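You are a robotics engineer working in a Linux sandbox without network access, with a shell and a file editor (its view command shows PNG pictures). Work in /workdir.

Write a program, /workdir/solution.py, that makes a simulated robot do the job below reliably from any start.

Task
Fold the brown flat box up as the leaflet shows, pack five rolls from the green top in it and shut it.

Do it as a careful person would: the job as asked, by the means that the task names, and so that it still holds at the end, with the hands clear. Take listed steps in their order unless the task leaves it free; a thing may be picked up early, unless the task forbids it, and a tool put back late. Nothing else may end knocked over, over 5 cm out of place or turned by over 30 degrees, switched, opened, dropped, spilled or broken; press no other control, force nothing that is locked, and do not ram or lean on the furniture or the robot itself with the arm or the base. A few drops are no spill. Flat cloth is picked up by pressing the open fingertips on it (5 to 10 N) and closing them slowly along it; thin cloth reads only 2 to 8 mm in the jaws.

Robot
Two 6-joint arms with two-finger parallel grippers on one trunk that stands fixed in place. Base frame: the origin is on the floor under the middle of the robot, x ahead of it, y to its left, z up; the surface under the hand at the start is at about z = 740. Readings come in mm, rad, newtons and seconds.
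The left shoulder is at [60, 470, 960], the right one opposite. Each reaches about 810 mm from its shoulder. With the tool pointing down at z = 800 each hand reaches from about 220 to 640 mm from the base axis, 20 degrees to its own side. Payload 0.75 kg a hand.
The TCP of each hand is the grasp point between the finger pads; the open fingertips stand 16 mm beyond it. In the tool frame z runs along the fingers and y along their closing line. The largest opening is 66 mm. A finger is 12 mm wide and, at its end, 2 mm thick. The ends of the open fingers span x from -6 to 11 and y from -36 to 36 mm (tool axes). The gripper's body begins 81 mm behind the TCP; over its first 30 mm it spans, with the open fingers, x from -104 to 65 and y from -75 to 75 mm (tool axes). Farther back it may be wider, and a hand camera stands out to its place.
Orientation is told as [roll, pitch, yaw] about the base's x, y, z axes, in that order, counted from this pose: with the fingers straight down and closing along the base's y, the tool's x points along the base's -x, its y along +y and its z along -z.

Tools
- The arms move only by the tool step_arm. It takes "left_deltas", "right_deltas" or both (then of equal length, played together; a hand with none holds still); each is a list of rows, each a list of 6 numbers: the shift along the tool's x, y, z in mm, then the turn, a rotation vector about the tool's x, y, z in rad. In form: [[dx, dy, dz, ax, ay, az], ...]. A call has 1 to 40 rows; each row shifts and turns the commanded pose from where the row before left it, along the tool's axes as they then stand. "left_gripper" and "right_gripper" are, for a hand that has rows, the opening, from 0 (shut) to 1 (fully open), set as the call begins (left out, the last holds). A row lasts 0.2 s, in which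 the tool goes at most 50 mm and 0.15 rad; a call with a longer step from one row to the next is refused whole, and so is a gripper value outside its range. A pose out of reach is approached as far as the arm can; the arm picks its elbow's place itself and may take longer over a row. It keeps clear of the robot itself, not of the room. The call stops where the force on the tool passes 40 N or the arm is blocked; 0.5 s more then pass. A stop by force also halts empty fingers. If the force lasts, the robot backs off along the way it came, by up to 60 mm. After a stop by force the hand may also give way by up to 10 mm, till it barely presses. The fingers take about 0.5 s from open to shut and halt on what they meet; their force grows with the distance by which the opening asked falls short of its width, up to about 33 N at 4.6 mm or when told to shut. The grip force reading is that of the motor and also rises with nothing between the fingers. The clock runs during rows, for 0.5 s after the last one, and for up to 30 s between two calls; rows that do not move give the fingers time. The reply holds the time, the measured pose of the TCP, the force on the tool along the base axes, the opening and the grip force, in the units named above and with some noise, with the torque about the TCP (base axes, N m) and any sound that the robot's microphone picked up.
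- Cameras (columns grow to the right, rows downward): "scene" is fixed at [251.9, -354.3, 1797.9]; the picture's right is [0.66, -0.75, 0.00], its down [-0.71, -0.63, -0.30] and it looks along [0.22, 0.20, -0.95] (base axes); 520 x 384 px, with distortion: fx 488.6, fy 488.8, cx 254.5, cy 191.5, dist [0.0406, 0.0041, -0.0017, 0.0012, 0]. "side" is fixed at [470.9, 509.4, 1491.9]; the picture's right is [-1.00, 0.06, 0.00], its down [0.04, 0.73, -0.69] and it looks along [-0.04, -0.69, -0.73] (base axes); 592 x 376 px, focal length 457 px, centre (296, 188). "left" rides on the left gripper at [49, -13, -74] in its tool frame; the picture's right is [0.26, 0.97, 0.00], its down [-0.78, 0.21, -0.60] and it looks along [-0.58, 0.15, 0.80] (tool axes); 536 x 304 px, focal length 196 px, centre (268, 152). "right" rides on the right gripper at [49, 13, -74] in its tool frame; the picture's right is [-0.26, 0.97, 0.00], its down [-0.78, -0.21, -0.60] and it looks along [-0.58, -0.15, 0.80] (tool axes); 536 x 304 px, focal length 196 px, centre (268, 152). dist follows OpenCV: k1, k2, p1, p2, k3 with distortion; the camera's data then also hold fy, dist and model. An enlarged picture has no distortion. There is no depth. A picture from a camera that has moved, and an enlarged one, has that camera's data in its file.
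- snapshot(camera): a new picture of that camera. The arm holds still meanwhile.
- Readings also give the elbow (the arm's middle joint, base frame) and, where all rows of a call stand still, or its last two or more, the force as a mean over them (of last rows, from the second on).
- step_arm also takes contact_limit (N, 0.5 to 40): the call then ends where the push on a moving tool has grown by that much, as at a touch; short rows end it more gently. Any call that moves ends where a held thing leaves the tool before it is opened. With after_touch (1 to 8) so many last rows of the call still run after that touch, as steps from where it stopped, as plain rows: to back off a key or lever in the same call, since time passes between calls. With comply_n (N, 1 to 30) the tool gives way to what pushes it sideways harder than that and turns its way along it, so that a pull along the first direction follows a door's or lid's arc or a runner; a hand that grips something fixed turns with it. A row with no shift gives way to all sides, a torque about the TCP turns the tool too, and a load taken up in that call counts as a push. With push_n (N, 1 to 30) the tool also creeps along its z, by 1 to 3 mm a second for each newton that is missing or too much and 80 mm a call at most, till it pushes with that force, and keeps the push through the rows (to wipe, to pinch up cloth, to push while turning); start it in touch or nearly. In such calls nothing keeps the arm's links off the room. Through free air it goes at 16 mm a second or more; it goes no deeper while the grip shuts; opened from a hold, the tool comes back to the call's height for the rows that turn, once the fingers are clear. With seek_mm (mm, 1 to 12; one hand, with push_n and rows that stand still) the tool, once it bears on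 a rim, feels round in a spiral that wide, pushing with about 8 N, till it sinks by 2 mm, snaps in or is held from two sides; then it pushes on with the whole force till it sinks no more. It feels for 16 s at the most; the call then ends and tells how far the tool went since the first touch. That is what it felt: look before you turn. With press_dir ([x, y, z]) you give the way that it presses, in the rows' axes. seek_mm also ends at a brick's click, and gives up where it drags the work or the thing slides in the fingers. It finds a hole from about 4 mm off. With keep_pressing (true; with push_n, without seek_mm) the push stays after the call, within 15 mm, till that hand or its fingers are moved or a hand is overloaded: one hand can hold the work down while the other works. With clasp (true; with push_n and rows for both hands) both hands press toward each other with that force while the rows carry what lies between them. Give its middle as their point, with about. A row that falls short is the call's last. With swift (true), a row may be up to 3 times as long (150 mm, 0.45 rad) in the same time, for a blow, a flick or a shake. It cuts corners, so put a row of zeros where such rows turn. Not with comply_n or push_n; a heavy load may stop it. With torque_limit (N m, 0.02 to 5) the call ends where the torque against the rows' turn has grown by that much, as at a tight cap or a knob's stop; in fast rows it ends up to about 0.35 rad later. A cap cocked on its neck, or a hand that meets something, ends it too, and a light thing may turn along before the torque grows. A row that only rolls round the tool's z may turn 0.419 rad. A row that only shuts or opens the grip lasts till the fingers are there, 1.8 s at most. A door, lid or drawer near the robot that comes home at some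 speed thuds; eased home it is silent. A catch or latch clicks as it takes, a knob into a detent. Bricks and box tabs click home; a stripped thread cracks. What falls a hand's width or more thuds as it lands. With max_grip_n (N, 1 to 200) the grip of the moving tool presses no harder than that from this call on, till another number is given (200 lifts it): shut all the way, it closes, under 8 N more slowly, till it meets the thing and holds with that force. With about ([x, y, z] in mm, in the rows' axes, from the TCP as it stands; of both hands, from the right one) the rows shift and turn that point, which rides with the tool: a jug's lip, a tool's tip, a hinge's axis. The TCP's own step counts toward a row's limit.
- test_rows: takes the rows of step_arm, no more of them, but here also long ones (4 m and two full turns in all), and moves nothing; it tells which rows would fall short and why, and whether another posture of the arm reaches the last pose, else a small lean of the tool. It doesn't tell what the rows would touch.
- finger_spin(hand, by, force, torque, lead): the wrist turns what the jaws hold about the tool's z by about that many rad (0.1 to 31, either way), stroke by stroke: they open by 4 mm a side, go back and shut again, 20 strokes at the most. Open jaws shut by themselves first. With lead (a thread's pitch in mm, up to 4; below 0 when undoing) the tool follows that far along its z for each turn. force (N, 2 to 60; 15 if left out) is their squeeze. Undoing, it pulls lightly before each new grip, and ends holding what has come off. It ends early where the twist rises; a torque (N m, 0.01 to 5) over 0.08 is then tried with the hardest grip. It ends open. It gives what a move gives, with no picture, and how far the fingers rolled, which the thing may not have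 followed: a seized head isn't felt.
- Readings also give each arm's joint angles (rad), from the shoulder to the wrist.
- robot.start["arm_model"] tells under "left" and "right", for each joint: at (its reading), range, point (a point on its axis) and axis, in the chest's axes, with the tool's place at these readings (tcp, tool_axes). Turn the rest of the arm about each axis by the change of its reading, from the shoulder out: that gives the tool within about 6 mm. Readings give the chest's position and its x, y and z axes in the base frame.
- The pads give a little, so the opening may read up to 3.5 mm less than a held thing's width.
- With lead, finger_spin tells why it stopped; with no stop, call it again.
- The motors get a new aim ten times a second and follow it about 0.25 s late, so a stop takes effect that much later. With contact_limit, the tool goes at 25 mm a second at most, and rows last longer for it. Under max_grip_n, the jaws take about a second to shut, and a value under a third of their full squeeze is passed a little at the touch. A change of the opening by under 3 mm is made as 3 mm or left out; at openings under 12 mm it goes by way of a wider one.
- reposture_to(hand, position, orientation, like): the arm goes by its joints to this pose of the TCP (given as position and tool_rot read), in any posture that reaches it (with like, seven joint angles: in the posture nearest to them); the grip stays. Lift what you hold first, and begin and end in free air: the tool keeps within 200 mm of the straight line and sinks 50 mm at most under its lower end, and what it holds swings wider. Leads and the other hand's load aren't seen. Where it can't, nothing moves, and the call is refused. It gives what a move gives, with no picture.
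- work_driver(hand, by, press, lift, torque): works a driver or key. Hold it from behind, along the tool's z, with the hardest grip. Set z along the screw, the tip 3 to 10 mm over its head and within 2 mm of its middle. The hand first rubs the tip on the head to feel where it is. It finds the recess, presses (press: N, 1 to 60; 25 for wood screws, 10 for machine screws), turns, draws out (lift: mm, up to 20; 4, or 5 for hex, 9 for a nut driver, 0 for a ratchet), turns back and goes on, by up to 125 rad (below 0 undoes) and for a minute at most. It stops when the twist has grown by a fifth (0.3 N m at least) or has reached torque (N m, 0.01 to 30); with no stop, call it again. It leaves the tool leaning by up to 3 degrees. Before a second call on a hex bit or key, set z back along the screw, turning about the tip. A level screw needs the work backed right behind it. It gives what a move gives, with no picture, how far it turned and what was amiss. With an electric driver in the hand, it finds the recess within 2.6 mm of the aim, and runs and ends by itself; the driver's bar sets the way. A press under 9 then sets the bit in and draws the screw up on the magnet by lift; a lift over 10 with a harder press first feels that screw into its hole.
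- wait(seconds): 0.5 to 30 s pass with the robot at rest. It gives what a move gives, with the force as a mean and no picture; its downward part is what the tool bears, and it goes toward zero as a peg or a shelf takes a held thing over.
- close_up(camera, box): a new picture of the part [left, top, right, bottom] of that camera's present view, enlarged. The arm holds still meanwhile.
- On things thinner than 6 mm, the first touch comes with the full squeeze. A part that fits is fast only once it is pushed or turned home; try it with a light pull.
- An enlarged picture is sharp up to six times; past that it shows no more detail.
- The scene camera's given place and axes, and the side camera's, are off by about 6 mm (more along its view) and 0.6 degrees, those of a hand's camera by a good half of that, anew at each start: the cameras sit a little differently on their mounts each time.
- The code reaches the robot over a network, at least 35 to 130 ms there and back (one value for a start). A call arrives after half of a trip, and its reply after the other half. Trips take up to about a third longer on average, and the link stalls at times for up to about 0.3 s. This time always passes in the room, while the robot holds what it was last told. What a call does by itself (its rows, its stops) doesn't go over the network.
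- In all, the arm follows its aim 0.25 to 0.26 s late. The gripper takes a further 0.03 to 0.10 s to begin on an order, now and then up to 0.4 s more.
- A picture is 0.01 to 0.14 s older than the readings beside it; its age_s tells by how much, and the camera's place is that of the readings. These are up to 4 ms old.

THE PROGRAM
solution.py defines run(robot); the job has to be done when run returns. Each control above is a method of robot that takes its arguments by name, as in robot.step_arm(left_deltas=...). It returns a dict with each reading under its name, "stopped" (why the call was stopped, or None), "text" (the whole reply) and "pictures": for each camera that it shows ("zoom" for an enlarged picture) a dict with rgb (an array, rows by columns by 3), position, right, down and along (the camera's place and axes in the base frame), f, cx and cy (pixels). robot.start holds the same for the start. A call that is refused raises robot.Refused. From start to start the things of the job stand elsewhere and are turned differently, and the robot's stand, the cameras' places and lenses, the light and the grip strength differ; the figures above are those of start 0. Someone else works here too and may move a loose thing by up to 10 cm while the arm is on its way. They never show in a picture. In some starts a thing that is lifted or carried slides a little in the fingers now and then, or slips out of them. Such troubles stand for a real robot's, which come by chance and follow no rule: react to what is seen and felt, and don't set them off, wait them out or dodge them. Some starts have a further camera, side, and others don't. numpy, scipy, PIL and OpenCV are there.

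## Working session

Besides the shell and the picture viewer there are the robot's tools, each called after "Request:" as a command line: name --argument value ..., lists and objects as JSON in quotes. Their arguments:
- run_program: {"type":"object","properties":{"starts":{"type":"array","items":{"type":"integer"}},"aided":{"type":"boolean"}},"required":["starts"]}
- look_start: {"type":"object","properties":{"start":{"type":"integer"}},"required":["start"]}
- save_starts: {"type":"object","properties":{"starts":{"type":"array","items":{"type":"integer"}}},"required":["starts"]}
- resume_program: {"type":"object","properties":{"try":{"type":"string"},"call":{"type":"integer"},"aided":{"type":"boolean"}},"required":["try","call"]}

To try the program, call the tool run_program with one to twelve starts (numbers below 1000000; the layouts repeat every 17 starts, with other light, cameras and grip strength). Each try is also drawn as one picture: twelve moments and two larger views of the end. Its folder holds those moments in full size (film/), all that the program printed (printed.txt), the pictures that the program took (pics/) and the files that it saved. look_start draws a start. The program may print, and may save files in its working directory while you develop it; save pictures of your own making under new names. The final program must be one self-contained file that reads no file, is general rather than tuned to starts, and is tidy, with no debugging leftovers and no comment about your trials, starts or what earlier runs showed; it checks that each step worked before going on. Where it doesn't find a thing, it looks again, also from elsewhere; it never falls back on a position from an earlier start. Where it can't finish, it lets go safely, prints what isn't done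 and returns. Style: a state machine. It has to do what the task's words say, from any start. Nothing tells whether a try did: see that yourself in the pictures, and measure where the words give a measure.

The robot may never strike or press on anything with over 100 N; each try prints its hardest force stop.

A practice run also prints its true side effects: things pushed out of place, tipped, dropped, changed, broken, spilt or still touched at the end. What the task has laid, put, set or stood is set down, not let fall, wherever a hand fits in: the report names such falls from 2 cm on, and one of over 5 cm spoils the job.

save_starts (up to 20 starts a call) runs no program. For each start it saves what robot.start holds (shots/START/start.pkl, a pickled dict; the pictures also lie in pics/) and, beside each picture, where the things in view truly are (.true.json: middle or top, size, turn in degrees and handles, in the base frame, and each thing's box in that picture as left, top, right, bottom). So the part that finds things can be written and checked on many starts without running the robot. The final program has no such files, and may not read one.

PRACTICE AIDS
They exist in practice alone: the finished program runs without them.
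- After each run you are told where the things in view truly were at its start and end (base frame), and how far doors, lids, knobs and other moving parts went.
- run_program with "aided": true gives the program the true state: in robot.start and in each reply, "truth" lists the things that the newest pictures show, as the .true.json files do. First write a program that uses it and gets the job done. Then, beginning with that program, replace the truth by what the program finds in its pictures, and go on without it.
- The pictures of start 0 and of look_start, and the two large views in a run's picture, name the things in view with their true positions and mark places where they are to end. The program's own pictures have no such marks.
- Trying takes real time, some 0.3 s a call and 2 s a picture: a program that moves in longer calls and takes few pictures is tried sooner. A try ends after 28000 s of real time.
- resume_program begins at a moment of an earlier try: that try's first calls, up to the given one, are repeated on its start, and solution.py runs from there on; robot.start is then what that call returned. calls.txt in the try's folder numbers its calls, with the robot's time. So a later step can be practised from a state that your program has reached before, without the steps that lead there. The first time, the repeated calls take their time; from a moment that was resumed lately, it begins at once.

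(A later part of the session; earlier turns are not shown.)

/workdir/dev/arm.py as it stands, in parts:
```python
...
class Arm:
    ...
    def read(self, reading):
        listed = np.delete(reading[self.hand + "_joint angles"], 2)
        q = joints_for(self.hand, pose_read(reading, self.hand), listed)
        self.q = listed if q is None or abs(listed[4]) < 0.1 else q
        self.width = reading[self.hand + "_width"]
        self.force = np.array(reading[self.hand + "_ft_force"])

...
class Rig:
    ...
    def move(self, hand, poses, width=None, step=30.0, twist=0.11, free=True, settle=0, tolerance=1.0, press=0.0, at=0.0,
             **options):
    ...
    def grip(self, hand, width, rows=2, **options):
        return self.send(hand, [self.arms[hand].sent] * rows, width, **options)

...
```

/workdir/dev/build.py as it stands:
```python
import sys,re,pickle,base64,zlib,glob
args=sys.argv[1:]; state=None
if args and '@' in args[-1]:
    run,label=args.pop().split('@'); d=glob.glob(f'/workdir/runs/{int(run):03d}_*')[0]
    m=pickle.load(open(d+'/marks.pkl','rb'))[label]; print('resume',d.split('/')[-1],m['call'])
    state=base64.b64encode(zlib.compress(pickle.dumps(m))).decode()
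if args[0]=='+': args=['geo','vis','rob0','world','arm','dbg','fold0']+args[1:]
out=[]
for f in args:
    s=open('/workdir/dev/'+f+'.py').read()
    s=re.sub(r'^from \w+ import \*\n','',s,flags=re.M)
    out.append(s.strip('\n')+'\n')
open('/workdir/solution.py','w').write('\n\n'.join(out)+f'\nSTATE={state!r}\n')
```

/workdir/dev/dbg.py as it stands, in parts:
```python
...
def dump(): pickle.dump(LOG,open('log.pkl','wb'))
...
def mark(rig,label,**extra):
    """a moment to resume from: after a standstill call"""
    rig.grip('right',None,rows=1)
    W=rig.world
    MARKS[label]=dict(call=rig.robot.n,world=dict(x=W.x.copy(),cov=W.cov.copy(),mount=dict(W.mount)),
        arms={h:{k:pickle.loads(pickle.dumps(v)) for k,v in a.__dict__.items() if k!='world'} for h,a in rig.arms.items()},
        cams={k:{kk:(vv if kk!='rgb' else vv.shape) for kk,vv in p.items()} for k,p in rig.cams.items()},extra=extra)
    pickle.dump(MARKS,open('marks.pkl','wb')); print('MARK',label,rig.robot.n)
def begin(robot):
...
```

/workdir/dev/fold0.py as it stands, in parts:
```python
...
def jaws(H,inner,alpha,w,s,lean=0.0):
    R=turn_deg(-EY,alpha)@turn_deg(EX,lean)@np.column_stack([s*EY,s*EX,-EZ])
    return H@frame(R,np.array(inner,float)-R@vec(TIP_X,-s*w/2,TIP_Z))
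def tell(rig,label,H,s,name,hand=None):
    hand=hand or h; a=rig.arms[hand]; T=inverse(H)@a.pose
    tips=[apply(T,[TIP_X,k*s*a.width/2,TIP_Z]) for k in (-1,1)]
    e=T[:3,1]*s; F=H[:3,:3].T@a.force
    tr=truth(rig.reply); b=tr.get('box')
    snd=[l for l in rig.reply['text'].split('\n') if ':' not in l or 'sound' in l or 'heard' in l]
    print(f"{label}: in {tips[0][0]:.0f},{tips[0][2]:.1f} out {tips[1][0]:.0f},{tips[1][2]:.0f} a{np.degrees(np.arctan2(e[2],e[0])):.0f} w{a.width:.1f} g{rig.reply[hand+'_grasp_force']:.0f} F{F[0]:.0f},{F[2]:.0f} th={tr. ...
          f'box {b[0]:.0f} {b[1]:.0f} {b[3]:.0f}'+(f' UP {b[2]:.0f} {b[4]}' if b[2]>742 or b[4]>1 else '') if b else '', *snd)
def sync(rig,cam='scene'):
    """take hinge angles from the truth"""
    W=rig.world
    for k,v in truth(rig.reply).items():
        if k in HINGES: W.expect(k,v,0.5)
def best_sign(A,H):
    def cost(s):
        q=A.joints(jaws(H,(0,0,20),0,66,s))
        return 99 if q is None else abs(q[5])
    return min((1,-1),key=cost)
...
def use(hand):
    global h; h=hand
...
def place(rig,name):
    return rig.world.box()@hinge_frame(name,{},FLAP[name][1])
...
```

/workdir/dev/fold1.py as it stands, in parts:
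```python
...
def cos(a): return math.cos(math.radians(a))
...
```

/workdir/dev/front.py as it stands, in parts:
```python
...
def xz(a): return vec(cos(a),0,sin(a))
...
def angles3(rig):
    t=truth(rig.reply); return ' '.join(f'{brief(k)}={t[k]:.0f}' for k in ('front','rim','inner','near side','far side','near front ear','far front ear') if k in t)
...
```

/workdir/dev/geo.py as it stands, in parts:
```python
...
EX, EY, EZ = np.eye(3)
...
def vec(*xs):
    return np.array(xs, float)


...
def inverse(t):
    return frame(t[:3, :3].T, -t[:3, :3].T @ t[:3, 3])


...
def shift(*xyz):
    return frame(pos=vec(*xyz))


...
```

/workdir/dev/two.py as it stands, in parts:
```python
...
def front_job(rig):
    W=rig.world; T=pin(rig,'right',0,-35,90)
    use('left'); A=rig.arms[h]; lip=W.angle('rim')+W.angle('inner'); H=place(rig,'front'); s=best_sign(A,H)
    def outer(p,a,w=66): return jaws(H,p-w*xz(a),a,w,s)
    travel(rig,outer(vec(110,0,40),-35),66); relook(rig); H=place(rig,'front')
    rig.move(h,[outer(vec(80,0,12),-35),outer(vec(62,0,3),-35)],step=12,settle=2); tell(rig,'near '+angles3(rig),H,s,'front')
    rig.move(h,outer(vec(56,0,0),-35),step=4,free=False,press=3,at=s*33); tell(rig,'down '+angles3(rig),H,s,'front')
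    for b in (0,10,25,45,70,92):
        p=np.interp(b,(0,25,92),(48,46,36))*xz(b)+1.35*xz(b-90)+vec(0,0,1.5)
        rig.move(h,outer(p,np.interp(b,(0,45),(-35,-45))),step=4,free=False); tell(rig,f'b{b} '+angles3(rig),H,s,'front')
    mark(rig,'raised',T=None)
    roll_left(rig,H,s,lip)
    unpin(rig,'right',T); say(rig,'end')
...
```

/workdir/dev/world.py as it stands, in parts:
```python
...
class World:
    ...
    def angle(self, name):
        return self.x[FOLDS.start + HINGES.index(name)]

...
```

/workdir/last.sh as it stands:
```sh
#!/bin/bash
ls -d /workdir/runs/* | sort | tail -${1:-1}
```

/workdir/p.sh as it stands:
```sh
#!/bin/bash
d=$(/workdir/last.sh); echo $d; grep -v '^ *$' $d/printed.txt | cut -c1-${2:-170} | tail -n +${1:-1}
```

```bash
cd /workdir; ./last.sh; ./p.sh 1 190
```

```text
/workdir/runs/029_start2
/workdir/runs/029_start2
704 pinned: tips[-24.2 -30.4   3.7][ 25.2 -29.2   4.7] w49.4 g0.1 F[-1.  5. 30.] FBE=68 FFE=67 FS=74 front=0 NBE=66 NFE=72 NS=80 387 -103 741 0 0
near front=0 rim=62 inner=5 NS=80 NFE=72 FFE=67: in 7,40.8 out 61,3 a-35 w65.7 g0 F-2,3 th=0.5 box 387 -103 0
down front=0 rim=62 inner=5 NS=80 NFE=72 FFE=67: in 5,37.7 out 59,0 a-35 w65.7 g0 F15,12 th=0.5 box 387 -103 0
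b0 front=1 rim=62 inner=5 NS=80 NFE=72 FFE=67: in -1,38.3 out 53,0 a-35 w66.1 g1 F17,9 th=0.7 box 387 -103 0
b10 front=6 rim=62 inner=5 NS=80 NFE=72 FFE=67: in -1,44.3 out 52,5 a-37 w66.1 g1 F-8,-10 th=5.7 box 387 -103 0
b25 front=16 rim=62 inner=5 NS=80 NFE=72 FFE=67: in -1,56.2 out 50,14 a-40 w66.1 g1 F-6,-11 th=15.8 box 387 -103 0
b45 front=36 rim=62 inner=5 NS=79 NFE=72 FFE=67: in -7,76.8 out 40,31 a-44 w66.1 g1 F-1,-6 th=36.2 box 388 -105 -1
b70 front=69 rim=62 inner=5 NS=73 NFE=82 FFE=81: in -30,95.9 out 16,49 a-46 w65.4 g0 F17,15 th=68.7 box 389 -106 -1
b92 front=90 rim=51 inner=4 NS=74 NFE=104 FFE=106: in -48,100.2 out -3,53 a-46 w65.0 g0 F14,14 th=90.1 box 389 -106 -1
MARK raised 503
d157 w59 front=78 rim=60 inner=6 NS=75 NFE=89 FFE=91: in -39,86.7 out 5,40 a-46 w64.2 g28 F7,21 th=78.4 box 389 -106 -1
d180 w56 front=77 rim=70 inner=11 NS=78 NFE=94 FFE=96: in -45,75.0 out 5,39 a-35 w61.6 g28 F23,21 th=77.2 box 389 -106 -1
d200 w49 front=79 rim=73 inner=16 NS=81 NFE=99 FFE=103: in -50,66.4 out 4,39 a-27 w60.0 g30 F20,21 th=79.0 box 389 -107 -1
d220 w40 front=72 rim=85 inner=25 NS=90 NFE=90 FFE=94: in -45,50.8 out 8,34 a-18 w55.5 g32 F20,21 th=72.1 box 389 -107 -1
d240 w29 front=79 rim=28 inner=99 NS=90 NFE=89 FFE=89: in -42,37.3 out 3,29 a-10 w45.6 g30 F8,11 th=79.1 box 389 -107 -1
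d255 w19 front=83 rim=10 inner=118 NS=90 NFE=89 FFE=89: in -41,31.4 out 2,29 a-3 w42.9 g28 F-18,9 th=82.7 box 389 -106 -1
Traceback (most recent call last):
  File "solution.py", line 1148, in run
    front_job(rig)
    ~~~~~~~~~^^^^^
  File "solution.py", line 1133, in front_job
    roll_left(rig,H,s,lip)
    ~~~~~~~~~^^^^^^^^^^^^^
  File "solution.py", line 1140, in roll_left
    rig.move(h,p,w if d<270 else 0,step=4,twist=0.06,free=False,press=3,max_grip_n=200); tell(rig,f'd{d:.0f} w{w:.0f} '+angles3(rig),H,s,'front')
    ~~~~~~~~^^^^^^^^^^^^^^^^^^^^^^^^^^^^^^^^^^^^^^^^^^^^^^^^^^^^^^^^^^^^^^^^^^^^^^^^^^^
  File "solution.py", line 654, in move
    self.send(hand, arm.commands(poses if isinstance(poses, list) else [poses], step, twist, press, at), width, **options)
                    ~~~~~~~~~~~~^^^^^^^^^^^^^^^^^^^^^^^^^^^^^^^^^^^^^^^^^^^^^^^^^^^^^^^^^^^^^^^^^^^^^^^
  File "solution.py", line 577, in commands
    raise RuntimeError("out of reach")
RuntimeError: out of reach
```

```bash
cd /workdir/dev; python3 - <<'EOF'
s=open('two.py').read()
i=s.index("    for b in (0,10,25,45,70,92):")
s=s[:i]+'''    def on_wall(b): return outer(np.interp(b,(0,25,92),(48,48,48))*xz(b)+1.35*xz(b-90)+vec(0,0,1.5),np.interp(b,(0,45),(-35,-40)))
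    for bs in ((0,),(5,10,20,30,45),(55,65,75,85,96)):
        rig.move(h,[on_wall(b) for b in bs],step=4,free=False); tell(rig,f'b{bs[-1]} '+angles3(rig),H,s,'front')
    rig.move(h,[on_wall(b) for b in (80,65,50)]+[shift(0,0,0)@H@shift(25,0,0)@inverse(H)@on_wall(45)],step=8,free=False); tell(rig,'off '+angles3(rig),H,s,'front')
    rig.move(h,H@shift(60,0,30)@inverse(H)@on_wall(45)); sync(rig)
    mark(rig,'raised',T=None)
def roll_left(rig,r=33):
    use('left'); W=rig.world; A=rig.arms[h]; b0=W.angle('front'); l0=W.angle('rim')+W.angle('inner')
    H=place(rig,'front')@shift(0,0,0); s=best_sign(A,H); H=H@shift(0,15*np.sign(H[0,1])*-1,0)
    lean=max((-15,15),key=lambda l:jaws(H,(0,0,0),0,0,s,l)[0,2])
    def tip(b,l,off=0):
        rim=min(l-5,88); p=52.9*xz(b)+7*xz(b+rim)+r*xz(b+l)
        return p+(1.35+off)*xz(b+l-90)+3*EX*np.clip((190-b-l)/40,0,1)
    def pose(p,a,w): return jaws(H,p,a,w,s,lean)
    rig.move(h,[pose(tip(b0,l0,30),-20,66),pose(tip(b0,l0,8),-20,66)],66,step=15,settle=1); tell(rig,'at '+angles3(rig),H,s,'front')
    for path in (((b0,l0),(58,79),(70,90)),((78,94),(86,98))):
        rig.move(h,[pose(tip(b,l),-20,66) for b,l in path],step=4,free=False,settle=1,tolerance=3); tell(rig,f'{path[-1]} '+angles3(rig),H,s,'front')
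    for l,a in ((105,-20),(122,-15),(140,-10),(155,-6),(168,-3),(180,0)):
        p=tip(90,l); w=(1.35-p[0])/cos(a)
        rig.move(h,pose(p,a,w),w if l<180 else 0,step=4,twist=0.06,free=False,press=np.interp(l,(100,180),(6,2)),at=-s*w/2,max_grip_n=200); tell(rig,f'l{l:.0f} w{w:.0f} p{p[0]:.0f},{p[2]:.0f} '+angles3(rig),H,s,'front')
    rig.grip(h,40,rows=1); tell(rig,'open '+angles3(rig),H,s,'front'); rig.move(h,shift(0,0,70)@A.pose); tell(rig,'up '+angles3(rig),H,s,'front'); sync(rig)
'''
open('two.py','w').write(s)
EOF
cat > e16.py <<'EOF'
from two import *
def run(robot):
  try:
    rig=begin(robot); W=rig.world
    front_job(rig)
    roll_left(rig)
    mark(rig,'rolled')
  finally:
    dump(); print(' '*2600)
EOF
python3 build.py + fold1 ear front two e16 28@B
```

```text
resume 028_start2 485
```

Request:
resume_program --try "028_start2" --call 485 --aided true

```text
start 2: the program ran to its end; ended at 740 s after 28 calls; force stops 0; side effects: band box is still touched; picture: runs/030_start2/film.png
truly, at the start (base frame, mm): brown flat box middle [435.0, -249.0, 741.0], turned 179.0 degrees; roll middle [347.0, 76.0, 750.0], turned -33.0 degrees; brown flat box inside top [435.0, -250.0, 743.0], turned 179.0 degrees; roll middle [310.0, -24.0, 750.0], turned -65.0 degrees; roll middle [440.0, -20.0, 750.0], turned 10.0 degrees; roll middle [447.0, 82.0, 750.0], turned 29.0 degrees; roll middle [556.0, 22.0, 750.0], turned 82.0 degrees; brown flat box right side middle [302.0, -246.0, 741.0], turned to 0.0 degrees (shut 90.0, open 0.0); brown flat box front wall middle [437.0, -140.0, 741.0], turned to -0.0 degrees (shut 90.0, open 0.0); brown flat box back wall middle [433.0, -357.0, 741.0], turned to -0.0 degrees (shut 90.0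, open 0.0); brown flat box right front ear middle [304.0, -139.0, 741.0], turned to -0.0 degrees (shut 90.0, open 0.0); brown flat box wall top middle [438.0, -111.0, 741.0], turned to -0.0 degrees (shut 90.0, open 0.0); brown flat box right back ear middle [300.0, -354.0, 741.0], turned to 0.0 degrees (shut 90.0, open 0.0); brown flat box inner wall middle [438.0, -81.0, 741.0], turned to -0.0 degrees (shut 90.0, open 0.0); brown flat box left side middle [568.0, -251.0, 741.0], turned to 0.0 degrees (shut 90.0, open 0.0); brown flat box left front ear middle [570.0, -144.0, 741.0], turned to -0.0 degrees (shut 90.0, open 0.0)
truly, at the end (base frame, mm): brown flat box middle [387.0, -105.0, 741.0], turned 180.0 degrees; roll middle [300.0, 262.0, 750.0], turned -21.0 degrees; brown flat box inside top [387.0, -106.0, 743.0], turned 180.0 degrees; roll middle [399.0, 261.0, 750.0], turned 42.0 degrees; roll middle [311.0, 169.0, 750.0], turned -50.0 degrees; roll middle [416.0, 172.0, 750.0], turned 23.0 degrees; roll middle [556.0, 22.0, 750.0], turned 82.0 degrees; brown flat box back wall middle [387.0, -213.0, 741.0], turned to 0.2 degrees (shut 90.0, open 0.0); brown flat box inner wall middle [388.0, -6.0, 812.0], turned to 5.4 degrees (shut 90.0, open 0.0); brown flat box left back ear middle [471.0, -195.0, 772.0], turned to 67.6 degrees (shut 90.0, open 0.0); brown flat box right back ear middle [302.0, -194.0, 772.0], turned to 65.6 degrees (shut 90.0, open 0.0); brown flat box wall top middle [388.0, 8.0, 786.0], turned to 63.4 degrees (shut 90.0, open 0.0); brown flat box right side middle [277.0, -104.0, 768.0], turned to 80.3 degrees (shut 90.0, open 0.0); brown flat box left side middle [498.0, -105.0, 768.0], turned to 81.3 degrees (shut 90.0, open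 0.0); brown flat box front wall middle [388.0, -6.0, 762.0], turned to 51.6 degrees (shut 90.0, open 0.0); brown flat box right front ear middle [306.0, -21.0, 772.0], turned to 80.6 degrees (shut 90.0, open 0.0)
truly, parts that move: brown flat box right side turns from 90 (shut) to 0 (open) degrees: 0 at the start, 0 to 91.4 on the way, 80.3 at the end; brown flat box front wall turns from 90 (shut) to 0 (open) degrees: -0 at the start, -0 to 93.9 on the way, 51.6 at the end; brown flat box back wall turns from 90 (shut) to 0 (open) degrees: -0 at the start, -0.1 to 0.2 on the way, 0.2 at the end; brown flat box right front ear turns from 90 (shut) to 0 (open) degrees: -0 at the start, -0 to 137.2 on the way, 80.6 at the end; brown flat box wall top turns from 90 (shut) to 0 (open) degrees: -0 at the start, -0 to 83.3 on the way, 63.4 at the end; brown flat box right back ear turns from 90 (shut) to 0 (open) degrees: 0 at the start, 0 to 65.7 on the way, 65.6 at the end; brown flat box inner wall turns from 90 (shut) to 0 (open) degrees: -0 at the start, -0 to 9.1 on the way, 5.4 at the end; brown flat box left side turns from 90 (shut) to 0 (open) degrees: 0 at the start, 0 to 81.3 on the way, 81.3 at the end
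```

```bash
cd /workdir; ./last.sh; ./p.sh 1 190
```

```text
/workdir/runs/030_start2
/workdir/runs/030_start2
703 pinned: tips[-24.  -31.8   3.5][ 25.8 -31.    4.5] w49.8 g0.0 F[-3.  4. 33.] FBE=68 FFE=67 FS=74 front=0 NBE=66 NFE=72 NS=80 387 -103 741 0 0
near front=0 rim=62 inner=5 NS=80 NFE=72 FFE=67: in 8,40.7 out 61,3 a-35 w65.7 g0 F10,5 th=0.5 box 387 -103 0
down front=0 rim=62 inner=5 NS=80 NFE=72 FFE=67: in 4,37.8 out 58,1 a-35 w65.7 g0 F18,17 th=0.5 box 387 -103 0
b0 front=1 rim=62 inner=5 NS=80 NFE=72 FFE=67: in -1,37.9 out 53,0 a-35 w66.1 g1 F16,8 th=0.6 box 387 -103 0
b45 front=38 rim=62 inner=5 NS=79 NFE=72 FFE=67: in -10,74.3 out 41,32 a-39 w66.1 g1 F5,-7 th=37.5 box 387 -103 0
b96 front=91 rim=52 inner=4 NS=74 NFE=106 FFE=108: in -52,96.5 out -2,54 a-40 w65.7 g0 F15,7 th=90.9 box 387 -104 0
off front=44 rim=52 inner=4 NS=74 NFE=72 FFE=69: in 9,81.2 out 59,39 a-40 w65.7 g0 F-9,-6 th=43.5 box 387 -104 0
MARK raised 499
at front=44 rim=52 inner=4 NS=74 FS=72 NFE=72: in 45,76.6 out 107,54 a-20 w65.7 g0 F11,1 th=43.5 box 387 -104 0
(70, 90) front=75 rim=75 inner=6 NS=73 NFE=101 FFE=102: in -19,69.5 out 43,46 a-21 w66.1 g1 F-5,10 th=75.4 box 387 -104 0
(86, 98) front=94 rim=74 inner=6 NS=82 NFE=132 FFE=134: in -40,59.9 out 22,37 a-21 w66.1 g1 F1,11 th=93.9 box 387 -104 0
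l105 w43 p-39,46 front=92 rim=81 inner=9 NS=89 NFE=135 FFE=137: in -38,55.8 out 2,41 a-20 w42.6 g0 F20,18 th=91.8 box 387 -104 0
l122 w38 p-36,37 front=92 rim=81 inner=9 NS=89 NFE=135 FFE=137: in -38,55.7 out -1,45 a-16 w38.4 g0 F24,22 th=91.7 box 387 -104 0
l140 w31 p-29,29 front=92 rim=82 inner=9 NS=90 NFE=136 FFE=138: in -38,55.3 out -2,48 a-12 w36.9 g18 F26,23 th=91.7 box 387 -104 0
l155 w24 p-22,24 front=92 rim=82 inner=9 NS=90 NFE=136 FFE=138: in -38,55.2 out -2,50 a-8 w36.5 g30 F25,24 th=91.7 box 387 -104 0
l168 w17 p-15,21 front=92 rim=83 inner=9 NS=90 NFE=136 FFE=139: in -38,55.3 out -2,51 a-6 w36.1 g30 F19,23 th=91.7 box 387 -104 0
l180 w10 p-8,20 front=92 rim=83 inner=9 NS=91 NFE=137 FFE=139: in -36,55.0 out -2,53 a-4 w33.8 g32 F17,24 th=91.7 box 387 -104 0
open front=92 rim=83 inner=9 NS=91 NFE=137 FFE=139: in -36,54.9 out 3,53 a-3 w38.8 g0 F7,26 th=91.8 box 387 -105 0
up front=52 rim=63 inner=5 NS=80 FS=81 NFE=81: in -38,130.5 out 2,128 a-3 w39.5 g0 F3,-8 th=51.6 box 387 -105 0
MARK rolled 513
```

```bash
cd /workdir/dev; ls -la; wc -l *.py; cat build.py; cat geo.py
```

```text
total 200
drwxr-xr-x 2 agent agent  4096 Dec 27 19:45 .
drwxr-xr-x 8 agent agent  4096 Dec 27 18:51 ..
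-rw-r--r-- 1 agent agent   933 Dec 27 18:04 an1.py
-rw-r--r-- 1 agent agent   529 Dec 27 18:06 an2.py
-rw-r--r-- 1 agent agent  2688 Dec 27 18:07 an3.py
-rw-r--r-- 1 agent agent  1974 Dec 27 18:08 an4.py
-rw-r--r-- 1 agent agent  7251 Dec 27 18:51 arm.py
-rw-r--r-- 1 agent agent   663 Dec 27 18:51 build.py
-rw-r--r-- 1 agent agent  4611 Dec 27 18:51 dbg.py
-rw-r--r-- 1 agent agent  1797 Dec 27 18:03 e1.py
-rw-r--r-- 1 agent agent  1304 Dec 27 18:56 e10.py
-rw-r--r-- 1 agent agent  1988 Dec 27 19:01 e11.py
-rw-r--r-- 1 agent agent   398 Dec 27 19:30 e12.py
-rw-r--r-- 1 agent agent   444 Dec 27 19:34 e13.py
-rw-r--r-- 1 agent agent   870 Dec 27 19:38 e14.py
-rw-r--r-- 1 agent agent   508 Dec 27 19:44 e15.py
-rw-r--r-- 1 agent agent   175 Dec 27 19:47 e16.py
-rw-r--r-- 1 agent agent   982 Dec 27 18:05 e2.py
-rw-r--r-- 1 agent agent  1232 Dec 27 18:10 e3.py
-rw-r--r-- 1 agent agent  2839 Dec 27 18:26 e4.py
-rw-r--r-- 1 agent agent   798 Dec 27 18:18 e5.py
-rw-r--r-- 1 agent agent  1545 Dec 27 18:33 e6.py
-rw-r--r-- 1 agent agent   382 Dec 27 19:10 e7.py
-rw-r--r-- 1 agent agent   982 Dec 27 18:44 e8.py
-rw-r--r-- 1 agent agent  1010 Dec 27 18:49 e9.py
-rw-r--r-- 1 agent agent  4036 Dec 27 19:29 ear.py
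-rw-r--r-- 1 agent agent  2566 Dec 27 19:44 fold0.py
-rw-r--r-- 1 agent agent  7825 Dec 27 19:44 fold1.py
-rw-r--r-- 1 agent agent  3046 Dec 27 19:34 front.py
-rw-r--r-- 1 agent agent  5293 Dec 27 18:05 geo.py
-rw-r--r-- 1 agent agent   692 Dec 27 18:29 k.py
-rw-r--r-- 1 agent agent   580 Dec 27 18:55 k2.py
-rw-r--r-- 1 agent agent   748 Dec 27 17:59 lib0.py
-rw-r--r-- 1 agent agent   902 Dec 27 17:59 mont.py
-rw-r--r-- 1 agent agent  1661 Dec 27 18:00 rect.py
-rw-r--r-- 1 agent agent  1161 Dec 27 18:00 rect2.py
-rw-r--r-- 1 agent agent   929 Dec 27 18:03 rob0.py
-rw-r--r-- 1 agent agent  1006 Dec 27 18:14 top.py
-rw-r--r-- 1 agent agent  5641 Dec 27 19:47 two.py
-rw-r--r-- 1 agent agent   804 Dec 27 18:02 util.py
-rw-r--r-- 1 agent agent 11368 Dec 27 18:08 vis.py
-rw-r--r-- 1 agent agent  4236 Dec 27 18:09 world.py
   20 an1.py
    8 an2.py
   56 an3.py
   32 an4.py
  165 arm.py
   13 build.py
   78 dbg.py
   39 e1.py
   28 e10.py
   38 e11.py
   13 e12.py
   16 e13.py
   16 e14.py
   16 e15.py
    9 e16.py
   27 e2.py
   22 e3.py
   57 e4.py
   15 e5.py
   28 e6.py
   12 e7.py
   24 e8.py
   18 e9.py
   73 ear.py
   46 fold0.py
  134 fold1.py
   45 front.py
  159 geo.py
   11 k.py
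    8 k2.py
   15 lib0.py
   19 mont.py
   29 rect.py
   23 rect2.py
   30 rob0.py
   21 top.py
   77 two.py
   17 util.py
  238 vis.py
   98 world.py
 1793 total
import sys,re,pickle,base64,zlib,glob
args=sys.argv[1:]; state=None
if args and '@' in args[-1]:
    run,label=args.pop().split('@'); d=glob.glob(f'/workdir/runs/{int(run):03d}_*')[0]
    m=pickle.load(open(d+'/marks.pkl','rb'))[label]; print('resume',d.split('/')[-1],m['call'])
    state=base64.b64encode(zlib.compress(pickle.dumps(m))).decode()
if args[0]=='+': args=['geo','vis','rob0','world','arm','dbg','fold0']+args[1:]
out=[]
for f in args:
    s=open('/workdir/dev/'+f+'.py').read()
    s=re.sub(r'^from \w+ import \*\n','',s,flags=re.M)
    out.append(s.strip('\n')+'\n')
open('/workdir/solution.py','w').write('\n\n'.join(out)+f'\nSTATE={state!r}\n')
import math
import time

import cv2
import numpy as np
from scipy.spatial.transform import Rotation

DOWN = np.diag([-1.0, 1.0, -1.0])
EX, EY, EZ = np.eye(3)
TABLE_Z = 740.0
CARD = 2.7


def vec(*xs):
    return np.array(xs, float)


def unit(v):
    return np.asarray(v, float) / np.linalg.norm(v)


def turn(rotvec):
    return cv2.Rodrigues(np.asarray(rotvec, float))[0]


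def turn_deg(axis, degrees):
    return turn(unit(axis) * math.radians(degrees))


def rotvec_of(rot):
    return Rotation.from_matrix(rot).as_rotvec()


def frame(rot=None, pos=None):
    t = np.eye(4)
    if rot is not None:
        t[:3, :3] = rot
    if pos is not None:
        t[:3, 3] = pos
    return t


def inverse(t):
    return frame(t[:3, :3].T, -t[:3, :3].T @ t[:3, 3])


def apply(t, points):
    return np.asarray(points, float) @ t[:3, :3].T + t[:3, 3]


def about(point, rot):
    point = np.asarray(point, float)
    return frame(rot, point - rot @ point)


def shift(*xyz):
    return frame(pos=vec(*xyz))


def flat_frame(x, y, yaw, z=TABLE_Z):
    return frame(turn(EZ * yaw), vec(x, y, z))


def yaw_of(t):
    return math.atan2(t[1, 0], t[0, 0])


# ---- box
def mirrored(half):
    return half + [(-u, v) for u, v in reversed(half)]


def make_panels():
    panels = {
        "base": (None, (0, 0), (1, 0), mirrored([(106.5, -81.6), (106.5, 81.6)])),
        "front": ("base", (0, 81.6), (1, 0), mirrored([(108.0, 81.6), (108.0, 134.5)])),
        "rim": ("front", (0, 134.5), (1, 0), mirrored([(103.8, 134.5), (103.8, 141.5)])),
        "inner": ("rim", (0, 141.5), (1, 0), mirrored([(103.6, 141.5), (100.9, 192.0)])),
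        "back": ("base", (0, -81.6), (-1, 0), mirrored([(106.6, -134.4), (106.6, -81.6)])),
        "lid": ("back", (0, -134.4), (-1, 0), mirrored([(102.6, -288.4), (102.6, -134.4)])),
        "tuck": ("lid", (0, -288.2), (-1, 0), mirrored([(85.8, -333.3), (97.6, -288.2)])),
    }
    for s, side in ((1, "far"), (-1, "near")):
        def outline(points):
            return [(s * u, v) for u, v in points][::s]
        panels[side + " side"] = ("base", (s * 106.5, 0), (0, -s),
                                  outline([(106.5, -79.0), (159.7, -79.0), (159.7, 79.0), (106.5, 79.0)]))
        for e, end in ((1, "front"), (-1, "back")):
            ear = [(109.7, 78.2), (157.7, 78.2), (157.7, 118.2), (147.7, 137.9), (109.7, 137.9)]
            panels[f"{side} {end} ear"] = (side + " side", (0, e * 78.2), (e, 0),
                                           outline([(u, e * v) for u, v in ear][::e]))
        panels[side + " wing"] = ("lid", (s * 102.2, 0), (0, -s),
                                  outline([(102.2, -280.9), (146.9, -264.1), (146.9, -190.6), (138.1, -173.0),
                                           (129.2, -159.5), (120.2, -149.6), (111.3, -143.5), (102.2, -141.3)]))
    return panels


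PANELS = make_panels()


def panel_frames(angles):
    frames = {}
    for name, (parent, point, axis, _) in PANELS.items():
        if parent is None:
            frames[name] = shift(0, 0, CARD / 2)
        else:
            frames[name] = frames[parent] @ about(vec(*point, 0), turn_deg(vec(*axis, 0), angles.get(name, 0.0)))
    return frames


# ---- arm
UPPER, FORE, HAND, CROOK = 305.9, 300.0, 199.7, 0.1974
SHOULDER = {"left": vec(60, 470, 960), "right": vec(60, -470, 960)}
Q_LOW = vec(-3.054, -1.815, 0.035, -3.054, -1.833, -3.054)
Q_HIGH = vec(3.054, 1.222, 3.107, 3.054, 2.199, 3.054)


def arm_frames(hand, q):
    """Frames of the six links; the last is the TCP."""
    s = 1.0 if hand == "right" else -1.0
    t1 = frame(turn(EZ * s * q[0]), SHOULDER[hand])
    t2 = t1 @ frame(turn(EY * q[1]))
    t3 = t2 @ shift(UPPER * math.sin(CROOK), 0, UPPER * math.cos(CROOK)) @ frame(turn(EY * q[2]))
    t4 = t3 @ shift(0, 0, FORE) @ frame(turn(EZ * s * q[3]))
    t5 = t4 @ frame(turn(EY * q[4]))
    t6 = t5 @ frame(turn(EZ * s * q[5])) @ shift(0, 0, HAND)
    return t1, t2, t3, t4, t5, t6


def joints_for(hand, tool, near=None):
    s = 1.0 if hand == "right" else -1.0
    w = tool[:3, 3] - HAND * tool[:3, 2] - SHOULDER[hand]
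    d = np.linalg.norm(w)
    if d > UPPER + FORE - 0.5 or d < 60:
        return None
    azimuth = math.atan2(w[1], w[0])
    lean = math.atan2(math.hypot(w[0], w[1]), w[2]) - math.acos((UPPER ** 2 + d * d - FORE ** 2) / (2 * UPPER * d))
    bend = math.pi - math.acos((UPPER ** 2 + FORE ** 2 - d * d) / (2 * UPPER * FORE))
    r = (turn(EZ * azimuth) @ turn(EY * (lean + bend))).T @ tool[:3, :3]
    pitch = math.acos(np.clip(r[2, 2], -1, 1))
    options = []
    for k in (1, -1):
        roll = math.atan2(k * r[1, 2], k * r[0, 2])
        spin = math.atan2(k * r[2, 1], -k * r[2, 0])
        options.append(vec(s * azimuth, lean - CROOK, bend + CROOK, s * roll, k * pitch, s * spin))
    if near is None:
        return options[0]
    return min(options, key=lambda q: np.abs(q - near)[3:].sum())


def jacobian(hand, q):
    """Shift (mm) and turn of the TCP for each radian of each joint."""
    s = 1.0 if hand == "right" else -1.0
    links = arm_frames(hand, q)
    columns = []
    for link, axis in zip(links, (s * EZ, EY, EY, s * EZ, EY, s * EZ)):
        a = link[:3, :3] @ axis
        columns.append(np.concatenate([np.cross(a, links[-1][:3, 3] - link[:3, 3]), a]))
    return np.array(columns).T
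```

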